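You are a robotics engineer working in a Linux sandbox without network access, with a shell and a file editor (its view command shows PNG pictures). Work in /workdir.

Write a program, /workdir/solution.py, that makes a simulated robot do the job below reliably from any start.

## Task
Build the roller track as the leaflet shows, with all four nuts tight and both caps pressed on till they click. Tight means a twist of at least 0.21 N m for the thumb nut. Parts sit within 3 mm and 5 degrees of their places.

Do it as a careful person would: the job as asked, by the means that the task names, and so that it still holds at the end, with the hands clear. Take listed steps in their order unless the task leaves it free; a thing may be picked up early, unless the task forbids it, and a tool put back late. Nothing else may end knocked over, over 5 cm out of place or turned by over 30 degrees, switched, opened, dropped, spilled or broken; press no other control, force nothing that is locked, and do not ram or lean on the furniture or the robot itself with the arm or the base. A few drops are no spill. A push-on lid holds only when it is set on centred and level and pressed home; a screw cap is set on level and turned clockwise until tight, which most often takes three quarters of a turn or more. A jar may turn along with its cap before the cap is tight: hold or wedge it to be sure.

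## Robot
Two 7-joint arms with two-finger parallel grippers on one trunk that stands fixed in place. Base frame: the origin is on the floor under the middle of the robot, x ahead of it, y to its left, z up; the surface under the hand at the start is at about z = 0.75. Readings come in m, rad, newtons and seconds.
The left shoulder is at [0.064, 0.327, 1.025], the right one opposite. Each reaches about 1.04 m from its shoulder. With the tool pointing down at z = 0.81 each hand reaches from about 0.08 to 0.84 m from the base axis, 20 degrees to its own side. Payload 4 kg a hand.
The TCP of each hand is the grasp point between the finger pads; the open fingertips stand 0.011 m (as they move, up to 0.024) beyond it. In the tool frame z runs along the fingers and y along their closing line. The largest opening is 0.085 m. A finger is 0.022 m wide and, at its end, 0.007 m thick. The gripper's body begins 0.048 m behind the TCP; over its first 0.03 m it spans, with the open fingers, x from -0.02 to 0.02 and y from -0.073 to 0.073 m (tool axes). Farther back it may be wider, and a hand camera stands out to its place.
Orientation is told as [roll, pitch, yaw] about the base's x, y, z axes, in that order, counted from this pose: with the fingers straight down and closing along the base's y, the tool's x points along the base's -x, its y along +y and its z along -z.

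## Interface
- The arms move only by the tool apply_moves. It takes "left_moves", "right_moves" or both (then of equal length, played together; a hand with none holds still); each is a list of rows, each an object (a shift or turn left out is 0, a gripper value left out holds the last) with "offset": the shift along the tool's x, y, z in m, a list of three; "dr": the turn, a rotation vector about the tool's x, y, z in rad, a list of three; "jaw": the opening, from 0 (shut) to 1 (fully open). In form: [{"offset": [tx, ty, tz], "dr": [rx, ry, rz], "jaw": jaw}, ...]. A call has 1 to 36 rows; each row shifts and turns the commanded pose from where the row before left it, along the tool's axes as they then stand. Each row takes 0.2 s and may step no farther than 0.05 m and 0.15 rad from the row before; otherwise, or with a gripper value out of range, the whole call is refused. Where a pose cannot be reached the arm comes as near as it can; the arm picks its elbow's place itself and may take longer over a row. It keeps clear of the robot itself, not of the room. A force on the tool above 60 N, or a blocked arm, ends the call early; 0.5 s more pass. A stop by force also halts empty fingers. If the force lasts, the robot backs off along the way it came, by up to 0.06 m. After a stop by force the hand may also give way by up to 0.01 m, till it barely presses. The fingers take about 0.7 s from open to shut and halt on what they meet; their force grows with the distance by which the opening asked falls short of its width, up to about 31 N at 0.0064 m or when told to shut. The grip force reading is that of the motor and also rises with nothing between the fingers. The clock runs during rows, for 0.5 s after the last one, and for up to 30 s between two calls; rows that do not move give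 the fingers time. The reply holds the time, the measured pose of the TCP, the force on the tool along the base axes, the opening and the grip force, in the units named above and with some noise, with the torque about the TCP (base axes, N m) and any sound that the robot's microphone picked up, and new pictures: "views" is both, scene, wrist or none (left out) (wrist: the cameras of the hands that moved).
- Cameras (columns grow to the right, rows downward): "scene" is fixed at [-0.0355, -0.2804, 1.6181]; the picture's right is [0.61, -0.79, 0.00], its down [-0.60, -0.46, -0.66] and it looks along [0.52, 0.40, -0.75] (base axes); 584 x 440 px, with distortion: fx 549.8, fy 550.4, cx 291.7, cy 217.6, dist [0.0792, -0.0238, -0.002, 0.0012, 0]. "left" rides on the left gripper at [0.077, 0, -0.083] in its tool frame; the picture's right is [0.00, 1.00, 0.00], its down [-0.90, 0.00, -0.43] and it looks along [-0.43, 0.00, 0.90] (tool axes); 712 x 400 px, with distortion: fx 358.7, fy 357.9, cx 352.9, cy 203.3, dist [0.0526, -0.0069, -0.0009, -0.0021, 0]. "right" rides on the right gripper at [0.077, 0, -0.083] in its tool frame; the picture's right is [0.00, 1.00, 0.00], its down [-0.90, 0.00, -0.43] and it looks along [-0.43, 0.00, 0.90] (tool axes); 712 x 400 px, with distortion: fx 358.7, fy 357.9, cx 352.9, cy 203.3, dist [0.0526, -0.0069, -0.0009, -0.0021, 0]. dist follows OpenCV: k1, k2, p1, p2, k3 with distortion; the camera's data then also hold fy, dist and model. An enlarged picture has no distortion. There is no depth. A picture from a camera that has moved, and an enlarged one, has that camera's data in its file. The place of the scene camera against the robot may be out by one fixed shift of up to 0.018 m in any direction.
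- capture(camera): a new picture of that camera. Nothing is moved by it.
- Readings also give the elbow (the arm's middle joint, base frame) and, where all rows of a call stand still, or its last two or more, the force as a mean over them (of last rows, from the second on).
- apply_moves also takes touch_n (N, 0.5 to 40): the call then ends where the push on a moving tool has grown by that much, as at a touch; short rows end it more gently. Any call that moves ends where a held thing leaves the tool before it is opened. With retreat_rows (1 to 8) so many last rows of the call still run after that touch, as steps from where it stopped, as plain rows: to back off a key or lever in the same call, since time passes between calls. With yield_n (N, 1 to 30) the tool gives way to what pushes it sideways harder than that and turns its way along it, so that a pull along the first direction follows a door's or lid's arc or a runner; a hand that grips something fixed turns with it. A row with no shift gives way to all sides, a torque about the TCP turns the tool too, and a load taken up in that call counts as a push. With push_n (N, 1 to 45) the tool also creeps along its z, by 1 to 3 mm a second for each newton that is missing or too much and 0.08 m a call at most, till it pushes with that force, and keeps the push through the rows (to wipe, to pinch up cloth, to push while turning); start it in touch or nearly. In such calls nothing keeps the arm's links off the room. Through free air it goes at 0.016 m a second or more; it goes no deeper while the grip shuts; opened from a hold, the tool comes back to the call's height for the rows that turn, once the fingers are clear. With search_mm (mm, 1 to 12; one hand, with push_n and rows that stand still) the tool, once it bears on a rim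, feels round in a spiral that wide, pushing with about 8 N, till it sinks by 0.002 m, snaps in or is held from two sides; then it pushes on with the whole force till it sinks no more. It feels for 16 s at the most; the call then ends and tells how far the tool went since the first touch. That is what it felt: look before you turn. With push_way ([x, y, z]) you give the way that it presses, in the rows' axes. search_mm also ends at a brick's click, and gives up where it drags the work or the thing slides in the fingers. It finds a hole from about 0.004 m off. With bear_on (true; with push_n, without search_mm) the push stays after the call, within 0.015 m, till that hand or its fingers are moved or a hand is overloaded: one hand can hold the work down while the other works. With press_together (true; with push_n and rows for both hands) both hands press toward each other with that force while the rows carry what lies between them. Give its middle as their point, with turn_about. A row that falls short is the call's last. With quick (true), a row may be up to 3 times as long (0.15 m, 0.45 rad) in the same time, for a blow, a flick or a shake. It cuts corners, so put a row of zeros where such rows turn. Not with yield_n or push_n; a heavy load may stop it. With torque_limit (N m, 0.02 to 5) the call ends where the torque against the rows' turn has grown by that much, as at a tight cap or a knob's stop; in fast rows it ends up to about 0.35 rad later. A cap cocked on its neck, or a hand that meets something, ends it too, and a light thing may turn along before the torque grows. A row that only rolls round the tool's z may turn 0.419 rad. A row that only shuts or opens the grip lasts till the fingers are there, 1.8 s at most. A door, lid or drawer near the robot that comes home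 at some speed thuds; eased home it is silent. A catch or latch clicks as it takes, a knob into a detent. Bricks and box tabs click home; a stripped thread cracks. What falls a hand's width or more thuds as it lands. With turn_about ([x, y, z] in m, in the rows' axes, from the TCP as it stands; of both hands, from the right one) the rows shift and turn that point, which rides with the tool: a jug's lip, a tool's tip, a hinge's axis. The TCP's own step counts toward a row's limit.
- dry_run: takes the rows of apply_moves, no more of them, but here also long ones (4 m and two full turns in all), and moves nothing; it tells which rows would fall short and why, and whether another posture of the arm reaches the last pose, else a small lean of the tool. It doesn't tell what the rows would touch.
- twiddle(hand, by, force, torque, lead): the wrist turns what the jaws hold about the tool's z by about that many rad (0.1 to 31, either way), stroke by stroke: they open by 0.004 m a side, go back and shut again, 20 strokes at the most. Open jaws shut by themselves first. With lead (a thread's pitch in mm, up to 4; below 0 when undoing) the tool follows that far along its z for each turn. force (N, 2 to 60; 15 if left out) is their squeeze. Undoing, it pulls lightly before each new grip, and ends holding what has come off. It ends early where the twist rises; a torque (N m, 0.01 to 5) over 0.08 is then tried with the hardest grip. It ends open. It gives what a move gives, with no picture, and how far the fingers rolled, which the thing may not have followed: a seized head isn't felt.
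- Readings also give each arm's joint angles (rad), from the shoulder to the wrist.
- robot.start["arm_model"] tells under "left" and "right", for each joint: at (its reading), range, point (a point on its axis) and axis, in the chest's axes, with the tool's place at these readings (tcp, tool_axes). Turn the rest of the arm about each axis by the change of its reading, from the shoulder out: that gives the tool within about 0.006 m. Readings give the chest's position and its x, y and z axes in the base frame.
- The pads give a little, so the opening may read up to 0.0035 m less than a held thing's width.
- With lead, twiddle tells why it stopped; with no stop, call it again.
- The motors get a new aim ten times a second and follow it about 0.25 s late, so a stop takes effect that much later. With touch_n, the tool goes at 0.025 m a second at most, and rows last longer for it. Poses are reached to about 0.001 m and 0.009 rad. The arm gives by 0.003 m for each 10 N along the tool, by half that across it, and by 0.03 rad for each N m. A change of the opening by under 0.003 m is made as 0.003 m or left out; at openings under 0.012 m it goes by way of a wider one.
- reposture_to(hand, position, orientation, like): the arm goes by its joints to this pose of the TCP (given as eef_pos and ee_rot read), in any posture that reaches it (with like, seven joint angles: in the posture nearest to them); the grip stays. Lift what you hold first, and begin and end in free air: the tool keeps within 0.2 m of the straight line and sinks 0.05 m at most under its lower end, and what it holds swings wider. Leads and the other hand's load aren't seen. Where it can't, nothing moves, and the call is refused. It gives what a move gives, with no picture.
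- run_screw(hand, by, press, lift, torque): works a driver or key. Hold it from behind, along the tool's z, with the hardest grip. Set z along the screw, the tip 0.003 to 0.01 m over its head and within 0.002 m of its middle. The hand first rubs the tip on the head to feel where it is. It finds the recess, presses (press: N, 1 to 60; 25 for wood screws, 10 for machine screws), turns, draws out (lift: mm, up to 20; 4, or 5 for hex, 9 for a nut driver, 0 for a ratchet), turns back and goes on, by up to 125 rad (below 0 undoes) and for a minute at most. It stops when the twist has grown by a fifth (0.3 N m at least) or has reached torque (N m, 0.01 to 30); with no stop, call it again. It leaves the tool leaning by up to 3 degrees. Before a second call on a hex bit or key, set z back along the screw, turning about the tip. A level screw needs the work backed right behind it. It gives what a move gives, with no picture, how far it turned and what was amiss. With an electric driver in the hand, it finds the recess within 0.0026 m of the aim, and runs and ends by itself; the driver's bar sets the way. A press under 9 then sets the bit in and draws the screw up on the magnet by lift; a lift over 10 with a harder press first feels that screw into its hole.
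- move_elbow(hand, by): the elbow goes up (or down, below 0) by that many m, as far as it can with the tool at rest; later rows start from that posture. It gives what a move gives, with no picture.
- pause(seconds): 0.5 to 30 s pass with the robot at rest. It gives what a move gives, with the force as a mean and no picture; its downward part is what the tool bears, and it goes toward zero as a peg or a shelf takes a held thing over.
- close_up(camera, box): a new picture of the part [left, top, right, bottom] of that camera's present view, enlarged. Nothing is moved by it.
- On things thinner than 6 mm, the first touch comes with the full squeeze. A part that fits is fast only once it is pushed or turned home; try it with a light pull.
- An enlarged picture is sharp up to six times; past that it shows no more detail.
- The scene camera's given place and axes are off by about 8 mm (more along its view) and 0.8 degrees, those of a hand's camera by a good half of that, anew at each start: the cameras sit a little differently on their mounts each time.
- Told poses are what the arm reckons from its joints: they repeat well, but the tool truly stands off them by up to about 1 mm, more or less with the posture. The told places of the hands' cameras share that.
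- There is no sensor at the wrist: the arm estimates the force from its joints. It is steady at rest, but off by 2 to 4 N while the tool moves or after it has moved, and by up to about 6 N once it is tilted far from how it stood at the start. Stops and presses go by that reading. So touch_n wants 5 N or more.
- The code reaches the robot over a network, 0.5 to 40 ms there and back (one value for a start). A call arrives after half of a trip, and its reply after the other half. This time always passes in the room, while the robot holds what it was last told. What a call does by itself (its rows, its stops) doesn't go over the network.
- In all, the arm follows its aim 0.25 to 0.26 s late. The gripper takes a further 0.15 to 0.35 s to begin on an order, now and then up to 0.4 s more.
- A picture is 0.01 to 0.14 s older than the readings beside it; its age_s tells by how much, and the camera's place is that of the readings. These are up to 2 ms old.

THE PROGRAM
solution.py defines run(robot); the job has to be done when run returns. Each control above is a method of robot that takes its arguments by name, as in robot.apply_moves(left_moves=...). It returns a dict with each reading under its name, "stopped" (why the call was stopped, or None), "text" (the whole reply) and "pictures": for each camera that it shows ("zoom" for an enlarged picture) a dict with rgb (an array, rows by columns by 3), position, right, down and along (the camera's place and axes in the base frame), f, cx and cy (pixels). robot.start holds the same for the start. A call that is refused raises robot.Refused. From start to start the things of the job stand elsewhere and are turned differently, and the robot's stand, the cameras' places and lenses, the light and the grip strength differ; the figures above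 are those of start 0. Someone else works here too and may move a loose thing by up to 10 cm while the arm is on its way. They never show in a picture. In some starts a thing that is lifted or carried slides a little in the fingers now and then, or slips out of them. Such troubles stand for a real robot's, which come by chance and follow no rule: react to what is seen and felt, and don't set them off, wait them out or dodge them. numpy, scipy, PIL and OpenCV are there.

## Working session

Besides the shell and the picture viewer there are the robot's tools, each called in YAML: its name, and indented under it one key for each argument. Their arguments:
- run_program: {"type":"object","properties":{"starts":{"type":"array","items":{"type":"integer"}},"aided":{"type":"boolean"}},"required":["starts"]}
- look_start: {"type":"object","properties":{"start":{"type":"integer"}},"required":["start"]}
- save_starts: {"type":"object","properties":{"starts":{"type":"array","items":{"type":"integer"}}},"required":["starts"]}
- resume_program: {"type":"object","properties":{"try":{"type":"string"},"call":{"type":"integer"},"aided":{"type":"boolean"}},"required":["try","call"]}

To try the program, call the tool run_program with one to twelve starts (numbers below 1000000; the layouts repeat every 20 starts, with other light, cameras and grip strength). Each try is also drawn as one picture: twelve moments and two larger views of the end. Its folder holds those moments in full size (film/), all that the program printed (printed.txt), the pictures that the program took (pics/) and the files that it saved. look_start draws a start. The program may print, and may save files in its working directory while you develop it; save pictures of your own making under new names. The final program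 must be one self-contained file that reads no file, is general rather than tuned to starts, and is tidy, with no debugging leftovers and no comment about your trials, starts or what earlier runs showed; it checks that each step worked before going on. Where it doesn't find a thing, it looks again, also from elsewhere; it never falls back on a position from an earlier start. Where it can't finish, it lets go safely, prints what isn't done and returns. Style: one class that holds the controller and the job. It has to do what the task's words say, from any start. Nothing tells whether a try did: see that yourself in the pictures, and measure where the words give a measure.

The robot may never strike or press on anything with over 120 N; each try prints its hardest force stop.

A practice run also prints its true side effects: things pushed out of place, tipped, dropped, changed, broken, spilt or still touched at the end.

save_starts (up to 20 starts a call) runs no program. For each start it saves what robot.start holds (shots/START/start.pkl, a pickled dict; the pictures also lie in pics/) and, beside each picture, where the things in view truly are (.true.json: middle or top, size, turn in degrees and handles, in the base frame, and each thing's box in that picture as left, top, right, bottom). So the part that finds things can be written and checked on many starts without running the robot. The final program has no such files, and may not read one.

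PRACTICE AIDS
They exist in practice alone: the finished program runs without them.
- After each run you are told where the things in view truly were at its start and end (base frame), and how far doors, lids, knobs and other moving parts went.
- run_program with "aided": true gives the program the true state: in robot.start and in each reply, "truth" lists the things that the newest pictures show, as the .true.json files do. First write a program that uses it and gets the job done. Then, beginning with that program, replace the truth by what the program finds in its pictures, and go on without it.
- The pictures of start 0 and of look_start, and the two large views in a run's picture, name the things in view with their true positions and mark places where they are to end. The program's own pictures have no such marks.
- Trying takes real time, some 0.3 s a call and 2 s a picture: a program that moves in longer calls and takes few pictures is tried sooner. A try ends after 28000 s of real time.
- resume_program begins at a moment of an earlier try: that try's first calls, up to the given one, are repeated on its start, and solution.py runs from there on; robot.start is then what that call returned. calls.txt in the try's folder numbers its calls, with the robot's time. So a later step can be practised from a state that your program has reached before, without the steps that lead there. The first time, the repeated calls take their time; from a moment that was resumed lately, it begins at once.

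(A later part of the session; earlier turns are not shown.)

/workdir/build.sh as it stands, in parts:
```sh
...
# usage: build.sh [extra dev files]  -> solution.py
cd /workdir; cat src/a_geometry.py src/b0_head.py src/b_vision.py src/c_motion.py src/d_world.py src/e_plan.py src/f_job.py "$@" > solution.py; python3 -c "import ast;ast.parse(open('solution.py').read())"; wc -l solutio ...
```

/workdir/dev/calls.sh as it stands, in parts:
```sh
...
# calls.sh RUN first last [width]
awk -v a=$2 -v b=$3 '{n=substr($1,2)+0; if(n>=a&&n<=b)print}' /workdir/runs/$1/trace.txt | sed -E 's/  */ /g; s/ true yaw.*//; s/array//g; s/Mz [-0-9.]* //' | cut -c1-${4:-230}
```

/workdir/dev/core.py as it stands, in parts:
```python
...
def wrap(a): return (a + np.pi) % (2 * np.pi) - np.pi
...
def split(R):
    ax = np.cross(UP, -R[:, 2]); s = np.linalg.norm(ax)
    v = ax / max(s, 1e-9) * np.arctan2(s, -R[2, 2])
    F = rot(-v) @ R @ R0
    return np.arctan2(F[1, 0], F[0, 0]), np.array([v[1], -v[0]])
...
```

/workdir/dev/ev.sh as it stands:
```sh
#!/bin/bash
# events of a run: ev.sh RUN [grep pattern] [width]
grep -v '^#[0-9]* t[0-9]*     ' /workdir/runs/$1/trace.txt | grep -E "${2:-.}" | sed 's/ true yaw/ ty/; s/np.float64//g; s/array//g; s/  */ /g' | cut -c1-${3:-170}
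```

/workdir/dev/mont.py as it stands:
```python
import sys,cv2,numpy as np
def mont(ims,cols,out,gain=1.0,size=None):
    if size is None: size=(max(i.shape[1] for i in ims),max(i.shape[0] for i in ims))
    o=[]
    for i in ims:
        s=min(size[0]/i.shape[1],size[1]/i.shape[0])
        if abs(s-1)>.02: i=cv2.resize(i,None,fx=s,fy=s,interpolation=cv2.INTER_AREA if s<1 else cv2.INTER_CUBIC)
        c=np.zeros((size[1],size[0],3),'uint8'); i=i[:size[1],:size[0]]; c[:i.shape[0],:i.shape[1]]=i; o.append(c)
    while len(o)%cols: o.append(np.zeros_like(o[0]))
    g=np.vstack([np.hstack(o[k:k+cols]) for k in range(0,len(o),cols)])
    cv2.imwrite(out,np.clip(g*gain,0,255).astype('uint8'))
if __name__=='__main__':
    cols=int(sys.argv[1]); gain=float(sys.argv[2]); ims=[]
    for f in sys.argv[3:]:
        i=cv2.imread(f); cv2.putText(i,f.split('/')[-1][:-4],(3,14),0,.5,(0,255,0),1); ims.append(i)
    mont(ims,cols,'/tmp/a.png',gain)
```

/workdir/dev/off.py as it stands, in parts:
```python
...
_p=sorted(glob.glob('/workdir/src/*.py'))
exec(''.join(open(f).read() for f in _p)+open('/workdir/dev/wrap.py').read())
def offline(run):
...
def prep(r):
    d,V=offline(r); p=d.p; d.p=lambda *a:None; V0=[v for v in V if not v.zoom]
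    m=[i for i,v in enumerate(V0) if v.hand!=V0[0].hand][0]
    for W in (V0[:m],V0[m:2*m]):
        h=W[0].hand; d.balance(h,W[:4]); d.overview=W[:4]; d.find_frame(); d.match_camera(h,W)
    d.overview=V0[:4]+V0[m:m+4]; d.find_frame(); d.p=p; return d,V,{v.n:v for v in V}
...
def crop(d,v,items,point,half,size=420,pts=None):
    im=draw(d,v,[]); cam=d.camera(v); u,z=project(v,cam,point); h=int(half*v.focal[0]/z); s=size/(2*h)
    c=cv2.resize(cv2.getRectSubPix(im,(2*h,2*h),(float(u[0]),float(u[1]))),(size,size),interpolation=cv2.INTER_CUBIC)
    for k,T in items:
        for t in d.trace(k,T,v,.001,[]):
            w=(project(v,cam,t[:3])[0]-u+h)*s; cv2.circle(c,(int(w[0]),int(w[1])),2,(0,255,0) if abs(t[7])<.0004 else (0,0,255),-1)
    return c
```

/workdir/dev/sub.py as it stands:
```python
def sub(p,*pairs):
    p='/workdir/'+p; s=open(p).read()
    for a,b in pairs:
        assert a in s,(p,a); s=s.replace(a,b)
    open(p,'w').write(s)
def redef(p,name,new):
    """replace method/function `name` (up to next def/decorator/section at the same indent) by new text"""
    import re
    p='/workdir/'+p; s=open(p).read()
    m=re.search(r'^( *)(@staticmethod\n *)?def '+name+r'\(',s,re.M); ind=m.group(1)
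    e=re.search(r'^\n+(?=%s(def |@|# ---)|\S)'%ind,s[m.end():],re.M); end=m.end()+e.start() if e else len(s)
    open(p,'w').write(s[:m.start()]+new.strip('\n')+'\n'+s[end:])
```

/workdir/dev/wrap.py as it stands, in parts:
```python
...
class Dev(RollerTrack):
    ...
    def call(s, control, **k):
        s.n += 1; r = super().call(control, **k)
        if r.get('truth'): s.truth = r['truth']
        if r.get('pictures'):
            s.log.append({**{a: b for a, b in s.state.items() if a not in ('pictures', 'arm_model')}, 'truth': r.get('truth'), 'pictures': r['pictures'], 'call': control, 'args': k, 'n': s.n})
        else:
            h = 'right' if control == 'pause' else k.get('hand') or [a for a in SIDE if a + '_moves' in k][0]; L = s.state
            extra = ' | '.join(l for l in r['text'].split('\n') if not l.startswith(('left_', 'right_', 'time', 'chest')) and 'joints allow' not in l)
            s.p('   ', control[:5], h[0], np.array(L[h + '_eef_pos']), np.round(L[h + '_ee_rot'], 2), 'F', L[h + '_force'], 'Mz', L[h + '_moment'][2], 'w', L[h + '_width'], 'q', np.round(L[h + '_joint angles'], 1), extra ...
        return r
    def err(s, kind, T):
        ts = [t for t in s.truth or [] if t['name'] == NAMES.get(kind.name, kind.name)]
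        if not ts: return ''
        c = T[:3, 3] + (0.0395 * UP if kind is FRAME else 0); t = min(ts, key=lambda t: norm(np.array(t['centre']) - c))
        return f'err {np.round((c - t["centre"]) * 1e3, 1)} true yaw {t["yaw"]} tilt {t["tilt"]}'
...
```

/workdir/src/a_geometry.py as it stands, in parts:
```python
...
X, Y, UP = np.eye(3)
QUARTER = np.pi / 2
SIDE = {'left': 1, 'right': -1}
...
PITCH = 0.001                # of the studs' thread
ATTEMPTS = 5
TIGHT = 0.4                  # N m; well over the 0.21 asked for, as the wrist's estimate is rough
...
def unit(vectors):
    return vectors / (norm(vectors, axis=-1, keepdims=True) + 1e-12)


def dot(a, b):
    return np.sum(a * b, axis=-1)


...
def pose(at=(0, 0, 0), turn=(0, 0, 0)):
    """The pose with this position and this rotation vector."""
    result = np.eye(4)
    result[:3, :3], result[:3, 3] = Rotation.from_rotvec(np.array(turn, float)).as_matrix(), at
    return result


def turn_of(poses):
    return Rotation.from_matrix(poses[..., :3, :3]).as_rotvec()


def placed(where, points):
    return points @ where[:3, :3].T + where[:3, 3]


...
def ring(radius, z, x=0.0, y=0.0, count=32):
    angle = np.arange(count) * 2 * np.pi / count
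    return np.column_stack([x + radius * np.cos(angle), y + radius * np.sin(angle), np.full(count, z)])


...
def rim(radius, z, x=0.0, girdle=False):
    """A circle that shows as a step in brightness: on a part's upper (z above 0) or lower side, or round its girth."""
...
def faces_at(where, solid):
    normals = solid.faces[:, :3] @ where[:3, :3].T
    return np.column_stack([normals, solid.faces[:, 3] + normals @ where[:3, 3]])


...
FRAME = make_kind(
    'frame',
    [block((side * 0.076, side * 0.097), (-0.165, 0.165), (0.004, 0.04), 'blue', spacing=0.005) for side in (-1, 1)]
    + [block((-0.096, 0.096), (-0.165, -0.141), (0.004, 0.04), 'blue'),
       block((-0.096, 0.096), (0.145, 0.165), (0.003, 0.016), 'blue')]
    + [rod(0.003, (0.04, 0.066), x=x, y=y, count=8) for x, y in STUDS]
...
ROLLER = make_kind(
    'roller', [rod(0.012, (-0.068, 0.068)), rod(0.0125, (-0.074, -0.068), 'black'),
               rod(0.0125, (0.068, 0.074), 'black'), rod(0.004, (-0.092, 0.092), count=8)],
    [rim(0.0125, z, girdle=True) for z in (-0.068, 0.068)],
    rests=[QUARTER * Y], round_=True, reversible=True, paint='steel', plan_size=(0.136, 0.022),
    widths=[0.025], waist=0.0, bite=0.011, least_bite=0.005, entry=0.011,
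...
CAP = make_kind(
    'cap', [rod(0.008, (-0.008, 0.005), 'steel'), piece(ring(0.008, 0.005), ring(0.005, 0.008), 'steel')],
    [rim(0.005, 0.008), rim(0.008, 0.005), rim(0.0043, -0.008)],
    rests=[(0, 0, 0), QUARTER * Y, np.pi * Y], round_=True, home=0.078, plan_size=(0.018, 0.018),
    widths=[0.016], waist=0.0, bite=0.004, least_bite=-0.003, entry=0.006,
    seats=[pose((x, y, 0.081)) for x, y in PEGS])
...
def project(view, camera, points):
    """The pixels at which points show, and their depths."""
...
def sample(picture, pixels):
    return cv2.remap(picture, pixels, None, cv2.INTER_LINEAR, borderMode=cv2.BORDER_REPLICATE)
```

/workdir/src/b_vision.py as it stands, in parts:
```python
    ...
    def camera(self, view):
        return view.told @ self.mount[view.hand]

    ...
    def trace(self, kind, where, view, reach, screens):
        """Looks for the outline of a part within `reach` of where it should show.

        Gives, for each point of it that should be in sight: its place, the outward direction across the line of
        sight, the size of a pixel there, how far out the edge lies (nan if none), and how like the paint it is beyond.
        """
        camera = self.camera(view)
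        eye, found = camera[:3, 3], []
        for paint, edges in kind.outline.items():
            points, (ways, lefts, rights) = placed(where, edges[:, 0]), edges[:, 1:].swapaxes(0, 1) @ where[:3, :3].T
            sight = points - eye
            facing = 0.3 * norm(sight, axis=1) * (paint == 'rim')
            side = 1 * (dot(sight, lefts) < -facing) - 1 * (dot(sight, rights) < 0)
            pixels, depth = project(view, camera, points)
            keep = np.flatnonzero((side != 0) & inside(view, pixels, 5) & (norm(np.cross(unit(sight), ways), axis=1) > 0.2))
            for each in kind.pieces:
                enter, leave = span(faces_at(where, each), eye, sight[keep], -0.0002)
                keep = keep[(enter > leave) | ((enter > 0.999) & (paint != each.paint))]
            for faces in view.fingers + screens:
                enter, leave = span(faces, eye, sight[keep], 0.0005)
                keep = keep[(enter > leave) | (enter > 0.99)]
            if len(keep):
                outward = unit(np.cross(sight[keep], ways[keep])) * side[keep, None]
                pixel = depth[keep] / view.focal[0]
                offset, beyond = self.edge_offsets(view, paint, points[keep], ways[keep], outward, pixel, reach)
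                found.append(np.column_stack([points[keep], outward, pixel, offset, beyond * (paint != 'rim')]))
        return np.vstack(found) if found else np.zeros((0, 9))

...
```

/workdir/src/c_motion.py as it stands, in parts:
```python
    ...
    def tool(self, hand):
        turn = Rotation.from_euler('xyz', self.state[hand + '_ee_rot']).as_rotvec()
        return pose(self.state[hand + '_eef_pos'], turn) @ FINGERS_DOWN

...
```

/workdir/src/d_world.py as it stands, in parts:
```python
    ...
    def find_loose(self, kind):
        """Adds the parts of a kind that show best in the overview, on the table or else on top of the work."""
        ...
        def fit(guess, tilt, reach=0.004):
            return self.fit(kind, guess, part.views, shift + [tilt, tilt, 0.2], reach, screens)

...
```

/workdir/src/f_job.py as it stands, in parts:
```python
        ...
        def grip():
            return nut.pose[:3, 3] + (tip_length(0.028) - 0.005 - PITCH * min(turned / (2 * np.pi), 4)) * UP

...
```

```bash
cd /workdir && cat > /tmp/u5.py <<'E'
exec(open('/workdir/dev/off.py').read())
ims=[]
d,V,N=prep('011_start2')
F0=d.frame.pose.copy()
for n in (58,62,206,248):
    v=N[n]; d.state=v.state
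    p=placed(F0,np.array([.076,-.06 if n<100 else .04,.04]))
    ims.append(crop(d,v,[(FRAME,F0)],p,.025,400))
    f=d.fit(FRAME,F0,[v],[.002,.002,1e-5,1e-5,1e-5,.008],.004,[faces_at(v.tool@pose((0,0,.0126))@pose(turn=QUARTER*Y),e) for e in ROLLER.pieces])
    print(n,f.support,(f.pose-F0)[:3,3], placed(inv(F0),d.camera(v)[:3,3]))
    ims.append(crop(d,v,[(FRAME,f.pose)],p,.025,400))
mont(ims,4,'/tmp/a.png')
E
python3 /tmp/u5.py
```

```text
58 0.86529857216118 [ 0.0039 -0.0009  0.    ] [ 0.0627 -0.081   0.1543]
62 0.9058909890340465 [ 0.0018 -0.0006  0.    ] [ 0.0691 -0.0815  0.1544]
206 0.45946593081688913 [0.0037 0.0007 0.    ] [ 0.0618 -0.0088  0.1613]
248 0.458912114048224 [0.0043 0.0006 0.    ] [ 0.0617 -0.0076  0.1578]
```

View /tmp/a.png

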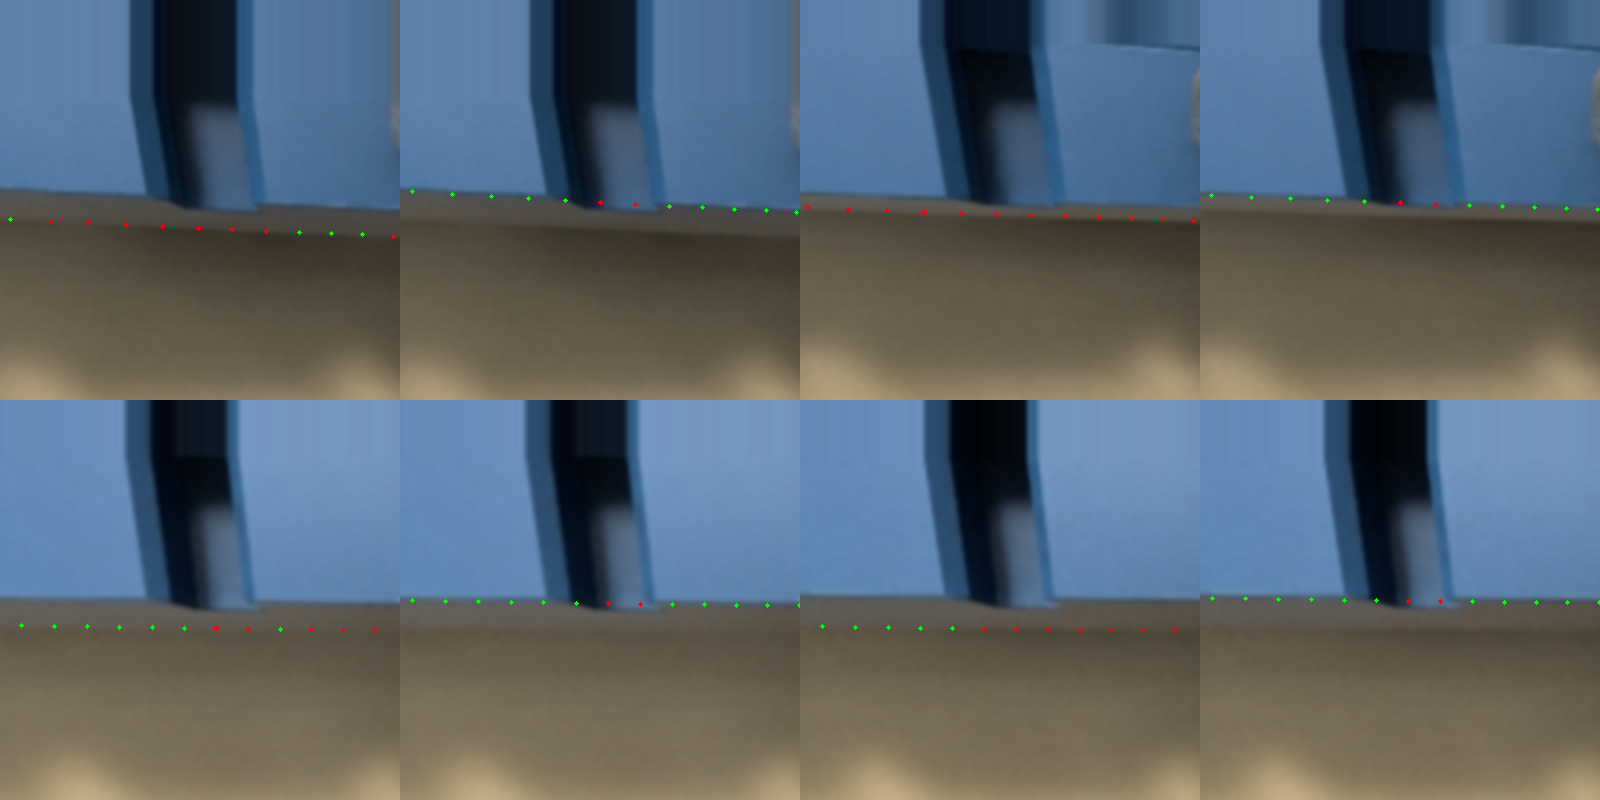

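```bash
cd /workdir && for s in 0 13 9 19 3; do echo == $s; dev/ev.sh 011_start$s 'inhand' 200 | awk '{print}' | sed -E 's/ (roller|guide rail|thumb nut|end stop|cap) \[.*err/ \1 err/; s/ ty.*//; s/ t[0-9]+ inhand sup//' | head -$([ $s = 19 ] && echo 15 || echo 30) | tail -$([ $s = 9 ] && echo 12 || echo 30); done
```

```text
== 0
#57 0.81/0.81 [-0.3 0.4 0.1] [0. 1. 1.] roller err [-1.3 -0. -0.4]
#74 0.83/0.82 [ 0.2 0.5 -0.2] [0. 3. 2.] roller err [-0.7 -0.9 -0.8]
#91 0.86/0.86 [0.5 0.6 0. ] [ 0. -1. 2.] roller err [-1.3 -0.9 -0.9]
#108 0.83/0.85 [0.4 0.7 0.1] [ 0. -3. 3.] roller err [-0.5 -0.6 -0.4]
#125 0.84/0.90 [0. 0.8 0.4] [ 1. -14. 1.] roller err [-1.1 -0.8 -0.5]
#145 0.81/0.76 [-0.2 0.8 0.1] [ 2. -3. 2.] roller err [-0.8 -0.5 -0.2]
#162 0.84/0.83 [ 0. 1. -0.] [ 1. -0. -0.] guide rail err [-1.5 -0.2 -0.7]
#179 0.84/0.85 [0. 0.9 0.2] [ 2. -3. 2.] guide rail err [-0.9 -0.6 -0.5]
#196 0.76/0.79 [-0.1 1.1 -0.5] [ 0. 0. -0.] thumb nut err [-0.7 -1. -0.5]
#213 0.74/0.42 [0.5 1. 0.2] [ 1. 1. -0.] thumb nut err [-0.6 -1.6 -0.4]
#233 0.70/0.66 [-0.4 0.9 -0.1] [1. 0. 0.] thumb nut err [-0.2 -0.9 -0.5]
#252 0.74/0.74 [-0.2 1.1 0.2] [0. 1. 0.] thumb nut err [-1. -1.3 0.2]
#332 0.85/0.86 [0.2 1. 0. ] [ 3. -2. -1.] end stop err [-0.2 -0.9 -0.5]
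#351 0.74/0.59 [ 0.1 0.8 -0.3] [-0. 1. -0.] cap err [ 0.3 -0.8 -0. ]
#369 0.68/0.40 [-0.1 0.7 -0.4] [ 3. 2. -0.] cap err [ 0.7 -0.3 0.1]
== 13
#57 0.76/0.64 [-0.4 -0. 0.2] [-0. -9. -0.] roller err [-0.1 -0.6 -1.2]
#74 0.80/0.87 [1.5 0.4 0. ] [0. 3. 2.] roller err [ 0.5 -0. -0.9]
#91 0.84/0.86 [0.5 0.5 0.4] [ -0. -14. 2.] roller err [ 0.3 -1. -1.3]
#95 0.80/0.75 [ 0.2 -0.1 0.4] [ 0. -14. -0.] roller err [ 0.8 -0.1 1.2]
#99 0.82/0.77 [-0. 0.3 0.3] [ -0. -12. 1.] roller err [ 0. -1. 0.6]
#116 0.85/0.81 [0.9 0.4 0.4] [ 0. -14. 1.] roller err [-0.4 0.2 -1.5]
#133 0.84/0.82 [0. 0.2 0.3] [ -0. -13. 1.] roller err [-0.5 -0.3 -1.5]
#150 0.70/0.75 [-0.5 0.3 0.1] [ 2. -3. 2.] roller err [-0.4 -0.3 -0.5]
#167 0.85/0.84 [-0. -0.4 0.1] [-0. -0. -1.] guide rail err [ 0.7 -1.5 0.2]
#184 0.88/0.88 [-0. -0.1 0. ] [-0. 0. -2.] guide rail err [ 0.2 -0.8 -0.7]
#227 0.81/0.47 [ 0.8 -0. -0.2] [ 1. -1. -0.] thumb nut err [-0. -0.4 -1.7]
#247 0.83/0.47 [ 0.6 0.2 -0.1] [ 0. -0. 0.] thumb nut err [ 0.6 0. -1.7]
#264 0.84/0.53 [-0.4 -0.2 -0.5] [-1. 1. 0.] thumb nut err [-0.7 -0.3 -0. ]
#281 0.74/0.75 [ 0.8 0.8 -0.1] [0. 0. 0.] thumb nut err [ 0.4 0. -1.6]
#362 0.92/0.92 [ 0.7 -0.3 0.2] [-1. -2. -1.] end stop err [ 0.6 -0. -1. ]
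#379 0.74/0.49 [0.4 0.2 0. ] [2. 2. 0.] cap err [ 1. -0.2 -0.7]
#396 0.69/0.69 [-0.1 0.4 -0.3] [ 3. -1. -0.] cap err [1.2 0.2 0.1]
== 9
#267 0.75/0.66 [-0.9 0.3 0.2] [ -0. -11. 1.] roller err [-1.5 -0.3 -0.4]
#284 0.79/0.64 [-0.6 0.2 0.2] [ 0. -10. 0.] roller err [-1.4 -0.1 -0.9]
#301 0.80/0.82 [-0.5 0.3 0.2] [ 0. -11. 1.] roller err [-1.8 0.1 -1.3]
#318 0.84/0.86 [-0. 0.6 -0.1] [1. 0. 2.] guide rail err [-0.9 0.4 -1.1]
#362 0.79/0.83 [0. 0.8 0.2] [ 1. -2. -1.] guide rail err [-0.8 0.2 0.6]
#408 0.76/0.74 [-0. 0.4 -0.6] [0. 1. 0.] thumb nut err [ 0.5 -0.5 -0.6]
#453 0.77/0.75 [-0.2 0.1 -0.6] [0. 1. 0.] thumb nut err [-0.2 -1. -0.4]
#522 0.72/0.72 [-0.6 0.6 -0.4] [1. 1. 0.] thumb nut err [-1.1 -0.2 -1.1]
#540 0.73/0.74 [-0.5 1. -0.5] [2. 2. 0.] thumb nut err [-1.4 -0.3 -0.8]
#638 0.61/0.63 [ 0.1 -0.3 0.9] [-3. 6. -1.] end stop err [ 1.4 -0.4 -1.3]
#655 0.50/0.50 [-0.5 1.1 -0.3] [1. 2. 0.] cap err [-1. -0.9 -0.5]
#674 0.75/0.53 [-0. 0.9 0.1] [0. 2. 0.] cap err [ 0.2 -1.2 -0.8]
== 19
#57 0.74/0.76 [-0.4 0.1 0.2] [-0. -9. 0.] roller err [ 1.4 -1. 0.1]
#74 0.84/0.87 [ 1.8 0.4 -0. ] [0. 5. 2.] roller err [ 1.1 -0.5 0.7]
#91 0.81/0.73 [0.9 0.2 0.5] [ -0. -17. 1.] roller err [ 1.2 -0.9 0.8]
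#108 0.79/0.86 [ 1.9 0. -0.1] [-0. 7. -0.] roller err [ 2.1 -0.8 0.1]
#125 0.73/0.85 [1.3 0.4 0.5] [ 0. -16. 2.] roller err [ 1.2 -1. -1.1]
#142 0.83/0.89 [0.8 0. 0.4] [ 0. -15. 0.] roller err [ 0.8 -0.1 -1.5]
#159 0.86/0.86 [ 0. -0.5 -0. ] [-1. -0. 2.] guide rail err [ 0.8 -1. 0.7]
#203 0.86/0.86 [ 0. -0.3 -0.1] [-0. -0. 1.] guide rail err [ 0.4 -1. -0.4]
#249 0.72/0.73 [ 0.1 0.5 -0.3] [-0. 1. -0.] thumb nut err [ 0.4 -0.7 -0.7]
#266 0.77/0.79 [ 0.4 0.2 -0.3] [ 0. -0. -0.] thumb nut err [ 1.4 0.4 -0.4]
#283 0.82/0.79 [-0.8 -0.2 -0.9] [ 2. 1. -0.] thumb nut err [-0.2 -0.1 0.5]
#302 0.73/0.74 [ 0.1 -0.1 -0.2] [0. 1. 0.] thumb nut err [ 0.1 -1.1 -0.5]
#381 0.92/0.92 [0.6 0.2 0.4] [ 1. -2. -2.] end stop err [ 1.6 -0.2 0.3]
#400 0.78/0.51 [0.8 0.2 0.4] [2. 1. 0.] cap err [ 0.7 0.1 -0.1]
#417 0.75/0.34 [-0.1 0.6 -0.3] [ 0. -1. -0.] cap err [ 0.8 -0.6 3. ]
== 3
#57 0.60/0.82 [ 1.7 0.1 -1. ] [ 0. 54. 0.] roller err [ 1.5 -0.6 -0.4]
#74 0.71/0.84 [0.4 0. 0.4] [-0. -5. 0.] roller err [ 0.1 0.4 -1.5]
#91 0.79/0.86 [ 1. 0.1 -0.2] [ 0. 12. 0.] roller err [0.5 0.3 1.4]
#95 0.62/0.84 [-1.7 0.3 7.8] [ -0. -50. 1.] roller err [-1.1 0.1 -6.6]
#112 0.65/0.84 [ 1.4 -0.3 1.9] [-0. 63. -1.] roller err [ 1.9 0.3 -0.2]
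#129 0.63/0.81 [-1.5 -0.3 8.2] [ 0. -67. -1.] roller err [-0.8 0.3 -7.1]
#146 0.76/0.84 [-0.2 -0.1 0.3] [ -0. -13. -0.] roller err [-0.3 0.5 -2. ]
#163 0.85/0.85 [-0. 0.1 0. ] [ 0. -2. 2.] guide rail err [-0.6 0.1 -1.1]
#207 0.87/0.87 [-0. 0.2 -0. ] [ 0. -0. 1.] guide rail err [-0.6 1.1 -2.7]
#252 0.80/0.81 [ 0.5 -0.2 -0.4] [-1. 1. 0.] thumb nut err [-0.1 -0.1 -2.3]
#257 0.87/0.87 [ 0.4 -0. -0.3] [-0. 1. 0.] thumb nut err [-0.2 -0.5 -2. ]
```

```bash
cd /workdir && grep -h -o -E "heard[^|]*" runs/011*/trace.txt | sort | uniq -c; for s in 0 9 13 19; do grep -h twidd runs/011_start$s/trace.txt | sed -E 's/.*rolled: *([-0-9.]+).*(rose to the torque|$)/\1 \2/' | cut -c1-30 | tr '\n' ' '; echo; done; grep -h twidd runs/011_start9/trace.txt | head -3 | cut -c1-420; grep -h -B1 -A1 snap runs/011_start9/trace.txt | cut -c1-300 | head -8
python3 - <<'E'
exec(open('/workdir/dev/sub.py').read())
sub('src/b_vision.py',("""            facing = 0.3 * norm(sight, axis=1) * (paint == 'rim')
            side = 1 * (dot(sight, lefts) < -facing) - 1 * (dot(sight, rights) < 0)
""","""            facing = -dot(unit(sight), np.array([lefts, rights]))
            side = 1 * (facing[0] > 0) - 1 * (facing[1] > 0)
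            side[(facing.max(0) < GLANCING + 0.3 * (paint == 'rim' and not GLANCING)) & (dot(lefts, rights) < 0.5)] = 0    # a face seen at a glance mirrors the wood
"""))
sub('src/a_geometry.py',("ATTEMPTS = 5","GLANCING = 0.3\nATTEMPTS = 5"))
E
cat > /tmp/u6.py <<'E'
exec(open('/workdir/dev/off.py').read())
for r in sys.argv[1:]:
  for GLANCING in (0,.2,.3):
    d,V,N=prep(r); print(r,GLANCING,d.err(FRAME,d.frame.pose)[:24],'%.1f'%(turn_of(d.frame.pose)[2]*1e3),*[np.round(np.r_[d.mount[h][:3,3],turn_of(d.mount[h])]*1e3,1) for h in SIDE])
E
(python3 /tmp/u6.py 011_start0 011_start2 011_start3 > /tmp/o1 & python3 /tmp/u6.py 011_start9 011_start13 011_start19 > /tmp/o2; wait; cat /tmp/o1 /tmp/o2)
```

```text
      6 heard: snap
14.312  17.977  5.585  17.279  12.566  7.854  17.279  12.566  8.308  13.963  17.977  6.021  
13.963  17.977  5.585  17.104  12.741  8.29  13.963  17.977  5.585  13.614  15.708  8.744  
17.977  17.977  1.99  17.453  12.566  7.854  17.628  17.977  2.618  13.963  17.977  6.021  
13.963  17.977  5.585  14.486  17.977  6.074  17.279  12.566  8.098  13.788  12.566  11.816  
#553 t956     twidd l [ 0.5062 -0.0107  0.8411] [-0.   -0.01 -0.89] F [-0.5, 1.5, 2.7] Mz -0.14 w 0.0408 q [ 0.2  1.  -0.9  1.4  0.8  1.2  2.8] fingers rolled: 13.963 | strokes: 5
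#556 t1031     twidd l [ 0.5058 -0.0106  0.8384] [ 0.   -0.01 -0.02] F [-1.2, 1.5, 1.8] Mz 0.26 w 0.0408 q [ 0.3  0.9 -0.7  1.4  0.6  1.1  2.1] fingers rolled: 17.977 | strokes: 6
#558 t1084     twidd l [ 0.5071 -0.0094  0.8372] [-0.   -0.01  0.68] F [-1.1, 1.4, 1.2] Mz 0.23 w 0.0408 q [ 0.4  0.9 -0.5  1.4  0.5  1.   1.5] fingers rolled: 5.585 | strokes: 5 | stopped: the twist at the wrist rose to the torque asked for
#684 t1824     apply r [ 0.5537 -0.0738  0.8722] [-0.    0.   -0.78] F [-0.9, -0.9, -1.0] Mz 0.12 w 0.0 q [ 0.2  0.8 -0.6  1.3  0.5  1.1  1.5] 
#685 t1826     apply r [ 0.5544 -0.0735  0.8681] [ 0.   -0.   -0.78] F [-4.3, -3.1, 20.3] Mz 0.14 w 0.0 q [ 0.2  0.8 -0.6  1.3  0.5  1.1  1.5] heard: snap
#686 t1827     apply r [ 0.5544 -0.0737  0.8683] [-0.    0.   -0.79] F [-1.6, -1.3, 4.1] Mz 0.17 w 0.0 q [ 0.2  0.8 -0.6  1.3  0.5  1.1  1.5] 
--
#694 t1834     apply r [ 0.642  -0.0621  0.8713] [-0.    0.   -0.78] F [-0.7, 0.7, 0.2] Mz 0.06 w 0.0 q [ 0.2  1.  -0.6  0.9  0.5  1.3  1.7] 
#695 t1836     apply r [ 0.6426 -0.0617  0.8682] [ 0.01 -0.01 -0.79] F [-7.7, -3.0, 20.4] Mz 0.12 w 0.0 q [ 0.2  1.  -0.6  0.9  0.5  1.3  1.7] heard: snap
#696 t1837     apply r [ 0.6424 -0.0619  0.8684] [ 0.   -0.01 -0.79] F [-3.0, -1.2, 6.0] Mz 0.19 w 0.0 q [ 0.2  1.  -0.6  0.9  0.5  1.3  1.7] 
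011_start0 0 err [-0.5 -0.3 -0.5] tru 1.9 [-1.1  4.3  6.4 -4.8  8.9 -0.2] [  1.3  -0.5 -10.4  -4.5   3.7   3.9]
011_start0 0.2 err [-0.6 -0.3 -0.8] tru 1.7 [-1.1  4.3  6.6 -4.4  8.8  0.3] [  1.1  -0.6 -10.1  -4.7   4.2   3.9]
011_start0 0.3 err [-0.6 -0.3 -0.8] tru 1.5 [-1.1  4.3  6.7 -4.4  8.9  0.4] [  1.1  -0.7 -10.1  -4.8   4.1   3.8]
011_start2 0 err [-0.3  0.6 -1.6] tru 0.7 [-1.7 -4.8  3.1  8.   4.4  1.2] [ 1.1  2.3  1.8  1.3 -4.7  2.3]
011_start2 0.2 err [-0.3  0.6 -1.6] tru 0.9 [-1.7 -4.9  3.1  7.8  4.3  0.6] [ 1.1  2.3  1.8  1.3 -4.9  2.4]
011_start2 0.3 err [-0.3  0.7 -1.6] tru 0.9 [-1.7 -4.9  3.1  7.8  4.4  0.5] [ 1.2  2.3  1.8  1.2 -5.   2.5]
011_start3 0 err [ 0.3  1.  -1.6] tru 1.8 [-2.   1.   3.9  3.9  1.2  4.6] [ 0.8 -5.  -1.6 -7.9 -2.9  5.3]
011_start3 0.2 err [ 0.2  1.  -1.5] tru 1.7 [-1.9  1.   3.7  4.   1.1  4.3] [ 0.7 -5.  -1.6 -7.8 -2.7  5.5]
011_start3 0.3 err [ 0.2  1.  -1.5] tru 1.7 [-2.   1.   3.7  4.   1.2  4.3] [ 0.8 -5.1 -1.7 -8.  -3.   5.5]
011_start9 0 err [-0.4  0.  -1. ] tru -1.4 [ 2.3 -0.3 -3.5 -1.1  2.7 -1. ] [ 5.8 -1.2 -5.1  3.1  1.7 -1.4]
011_start9 0.2 err [-0.4 -0.1 -0.9] tru -2.2 [ 2.4 -0.2 -3.6 -0.8  2.3 -0.2] [ 5.7 -1.2 -5.1  3.2  1.8 -1. ]
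011_start9 0.3 err [-0.4 -0.  -0.9] tru -2.2 [ 2.4 -0.2 -3.6 -0.8  2.3 -0.2] [ 5.8 -1.3 -5.2  3.1  1.7 -1. ]
011_start13 0 err [ 0.5 -0.4 -0.8] tru 0.1 [-0.  -2.  -5.3  0.2  5.7  0.2] [-0.4 -3.4  1.  -9.4  4.2 -2.1]
011_start13 0.2 err [ 0.5 -0.4 -0.8] tru 0.0 [ 0.  -2.  -5.2  0.2  5.7  0.2] [-0.4 -3.5  1.  -9.6  4.1 -2.1]
011_start13 0.3 err [ 0.5 -0.5 -0.8] tru 0.1 [-0.  -2.1 -5.2 -0.   5.8  0.2] [-0.3 -3.5  1.  -9.7  3.8 -2. ]
011_start19 0 err [ 0.5 -1.  -0.1] tru -0.4 [ 1.4 -2.  -6.3 -6.7  2.4  1.5] [-2.1  2.4 -5.1 -1.2  5.8 -5.7]
011_start19 0.2 err [ 0.5 -1.  -0.3] tru -0.4 [ 1.4 -2.  -6.  -6.7  2.5  1.3] [-2.1  2.2 -5.  -1.3  5.8 -5.8]
011_start19 0.3 err [ 0.5 -1.  -0.3] tru -0.5 [ 1.4 -2.  -6.  -6.7  2.4  1.4] [-2.1  2.2 -5.  -1.3  5.8 -5.8]
```

```bash
cd /workdir && python3 - <<'E'
exec(open('/workdir/dev/sub.py').read())
sub('src/b_vision.py',("""            side[(facing.max(0) < GLANCING + 0.3 * (paint == 'rim' and not GLANCING)) & (dot(lefts, rights) < 0.5)] = 0    # a face seen at a glance mirrors the wood
""","""            side[(facing.max(0) < GLANCING) & (dot(lefts, rights) < 0.5)] = 0
"""))
sub('src/a_geometry.py',("GLANCING = 0.3\n","GLANCING = 0.27              # sine of the angle under which a face mirrors the wood instead of showing its paint\n"),
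 ("[rim(0.005, 0.008), rim(0.008, 0.005), rim(0.0043, -0.008)]","[rim(0.005, 0.008), rim(0.008, 0.005), rim(0.008, -0.008), rim(0.0043, -0.008)]"))
sub('dev/wrap.py',("'args': k, 'n': s.n})","'args': k, 'n': s.n, 'world': s.world()})"),
("    def err(s, kind, T):","""    def world(s):
        return dict(frame=s.frame and s.frame.pose.copy(), mount={h: m.copy() for h, m in s.mount.items()}, gain=dict(s.gain), surface=s.surface,
                    parts=[(p.kind.name, p.pose.copy(), p.seat) for p in s.parts], held=s.held and (s.held.part.kind.name, s.held.hand, s.held.grip.copy()))
    def err(s, kind, T):"""))
E
cat /tmp/t9.py; cat > /tmp/u7.py <<'E'
exec(open('/workdir/dev/off.py').read())
for r in sys.argv[1:]:
    d,V,N=prep(r); d.p=lambda *a:None
    d.find_loose(CAP)
    zs=[N[int(l.split()[0][1:])] for l in open(f'/workdir/runs/{r}/trace.txt') if ' identify ' in l and ' cap ' in l][:2]
    for p in d.parts:
        z=[v for v in zs if norm((v.tool-p.pose)[:2,3])<.03]
        for views in (p.views,)+tuple(w for v in z for w in (p.views[-3:]+[v],[v])):
            o=[]
            for rest in (CAP.rests[0],CAP.rests[2]):
                f=d.fit(CAP,pose(p.pose[:3,3],turn_of(rest)),views,[.01,.01,.01 if len(views)>1 else .004,1e-5,1e-5,.2],.004)
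                top=f.pose[:3,3]+.008*UP
                sh=[[sample(v.rgb,project(v,d.camera(v),top+ring(q,0)[None])[0]).mean() for q in(.002,.006)] for v in views]
                o.append('ev %5.1f sup %.2f z %.4f ratio %s'%(f.evidence,f.support,f.pose[2,3],np.round([a/b for a,b in sh],2)))
            print(r[9:],np.round(p.pose[2,2]),len(views),' || '.join(o))
E
(python3 /tmp/u7.py 011_start0 011_start2 011_start3 > /tmp/o1 & python3 /tmp/u7.py 011_start9 011_start13 011_start19 > /tmp/o2; wait; cat /tmp/o1 /tmp/o2)
```

```text
exec(open("/workdir/dev/off.py").read())
import collections
for r in sys.argv[1:]:
    d,V,N=prep(r); d.p=lambda *a:None; print('frame %.2f'%d.lastfit.support,d.err(FRAME,d.frame.pose)[:22],round(d.surface,4)); G=collections.defaultdict(list)
    def ident(part):
        f=RollerTrack.identify(d,part); k=part.kind
        ts=[t['centre'] for t in d.things if t['name']==NAMES.get(k.name,k.name)]; e=min((part.pose[:3,3]-t for t in ts),key=norm)
        G[k.name].append((norm(e)<.015,f.support-1.5*f.spill,e*1e3,part.pose[2,2])); return f
    d.identify=ident
    for k in LEAFLET_ORDER:
        d.find_loose(k); g=G[k.name]; T=[x for x in g if x[0]]
        print(r[4:],k.name[:6],'true',np.round(sorted([x[1] for x in T])[::-1][:7],2),"n",sum(p.kind is k for p in d.parts),'false',np.round(sorted([x[1] for x in g if not x[0]])[::-1][:2],2),'maxerr',np.round(np.max([abs(x[2]) for x in T],0),1),'zz',np.round([x[3] for x in T],2) if k is not ROLLER else '')
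0 1.0 3 ev  67.1 sup 0.79 z 0.7648 ratio [1.14 1.17 1.18] || ev  43.5 sup 0.68 z 0.7619 ratio [1.14 1.1  1.07]
0 1.0 4 ev  96.2 sup 0.80 z 0.7652 ratio [1.13 1.16 1.18 1.12] || ev  66.2 sup 0.70 z 0.7625 ratio [1.13 1.1  1.07 1.13]
0 1.0 1 ev  32.0 sup 0.85 z 0.7660 ratio [1.12] || ev  24.6 sup 0.77 z 0.7633 ratio [1.13]
0 1.0 4 ev  98.2 sup 0.81 z 0.7580 ratio [1.22 1.18 1.18 1.21] || ev  57.1 sup 0.67 z 0.7548 ratio [1.19 1.15 1.11 1.12]
0 1.0 4 ev  97.6 sup 0.81 z 0.7573 ratio [1.24 1.23 1.25 1.18] || ev  61.6 sup 0.68 z 0.7544 ratio [1.19 1.13 1.14 1.11]
0 1.0 1 ev  35.4 sup 0.89 z 0.7583 ratio [1.18] || ev  26.7 sup 0.80 z 0.7557 ratio [1.11]
2 1.0 2 ev  51.0 sup 0.81 z 0.7560 ratio [1.21 1.28] || ev  39.1 sup 0.72 z 0.7538 ratio [1.1  1.09]
2 1.0 4 ev  78.9 sup 0.75 z 0.7642 ratio [1.25 1.28 1.2  1.23] || ev  43.2 sup 0.62 z 0.7614 ratio [1.21 1.19 1.08 1.12]
3 1.0 2 ev  50.3 sup 0.82 z 0.7557 ratio [1.24 1.21] || ev  41.0 sup 0.73 z 0.7527 ratio [1.12 1.07]
3 1.0 3 ev  76.4 sup 0.81 z 0.7649 ratio [1.11 1.16 1.19] || ev  53.8 sup 0.71 z 0.7619 ratio [1.06 1.1  1.1 ]
9 1.0 4 ev  92.2 sup 0.80 z 0.7569 ratio [1.12 1.19 1.21 1.27] || ev  64.1 sup 0.69 z 0.7539 ratio [1.1  1.1  1.08 1.11]
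9 1.0 4 ev  94.6 sup 0.80 z 0.7568 ratio [1.26 1.29 1.29 1.18] || ev  72.1 sup 0.71 z 0.7541 ratio [1.12 1.12 1.14 1.07]
9 1.0 1 ev  36.4 sup 0.90 z 0.7578 ratio [1.18] || ev  26.7 sup 0.80 z 0.7552 ratio [1.07]
9 1.0 4 ev  84.5 sup 0.77 z 0.7645 ratio [1.09 1.14 1.14 1.21] || ev  48.8 sup 0.65 z 0.7613 ratio [1.06 1.11 1.06 1.11]
9 1.0 4 ev  35.1 sup 0.61 z 0.7642 ratio [1.14 1.2  1.17 1.2 ] || ev   8.0 sup 0.52 z 0.7658 ratio [1.22 1.08 1.1  1.25]
9 1.0 1 ev  31.9 sup 0.85 z 0.7653 ratio [1.2] || ev  -8.1 sup 0.38 z 0.7655 ratio [1.26]
13 1.0 3 ev  76.6 sup 0.83 z 0.7650 ratio [1.18 1.21 1.2 ] || ev  59.9 sup 0.73 z 0.7621 ratio [1.1  1.03 1.05]
13 1.0 4 ev 106.0 sup 0.84 z 0.7652 ratio [1.2  1.24 1.23 1.22] || ev  89.3 sup 0.76 z 0.7623 ratio [1.11 1.03 1.05 1.11]
13 1.0 1 ev  29.4 sup 0.85 z 0.7656 ratio [1.23] || ev  27.2 sup 0.80 z 0.7626 ratio [1.11]
13 1.0 4 ev  97.9 sup 0.80 z 0.7655 ratio [1.14 1.17 1.17 1.21] || ev  67.5 sup 0.70 z 0.7622 ratio [1.08 1.12 1.05 1.12]
13 1.0 4 ev 103.9 sup 0.83 z 0.7649 ratio [1.19 1.19 1.21 1.18] || ev  82.5 sup 0.74 z 0.7620 ratio [1.13 1.05 1.12 1.15]
13 1.0 1 ev  31.7 sup 0.86 z 0.7654 ratio [1.19] || ev  27.4 sup 0.80 z 0.7626 ratio [1.15]
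19 1.0 3 ev  88.1 sup 0.87 z 0.7615 ratio [0.31 0.7  1.  ] || ev  93.8 sup 0.87 z 0.7590 ratio [0.2  0.41 0.54]
19 1.0 4 ev 115.3 sup 0.86 z 0.7607 ratio [0.34 0.64 0.87 0.41] || ev 129.4 sup 0.89 z 0.7579 ratio [0.22 0.4  0.54 0.34]
19 1.0 1 ev  29.9 sup 0.83 z 0.7615 ratio [0.41] || ev  39.0 sup 0.95 z 0.7588 ratio [0.34]
19 1.0 3 ev  73.6 sup 0.80 z 0.7663 ratio [1.17 1.23 1.18] || ev  57.7 sup 0.72 z 0.7631 ratio [1.12 1.11 1.07]
19 1.0 4 ev  96.5 sup 0.80 z 0.7676 ratio [1.15 1.22 1.19 1.13] || ev  79.1 sup 0.73 z 0.7642 ratio [1.13 1.1  1.06 1.09]
19 1.0 1 ev  29.2 sup 0.82 z 0.7663 ratio [1.13] || ev  20.2 sup 0.72 z 0.7636 ratio [1.09]
```

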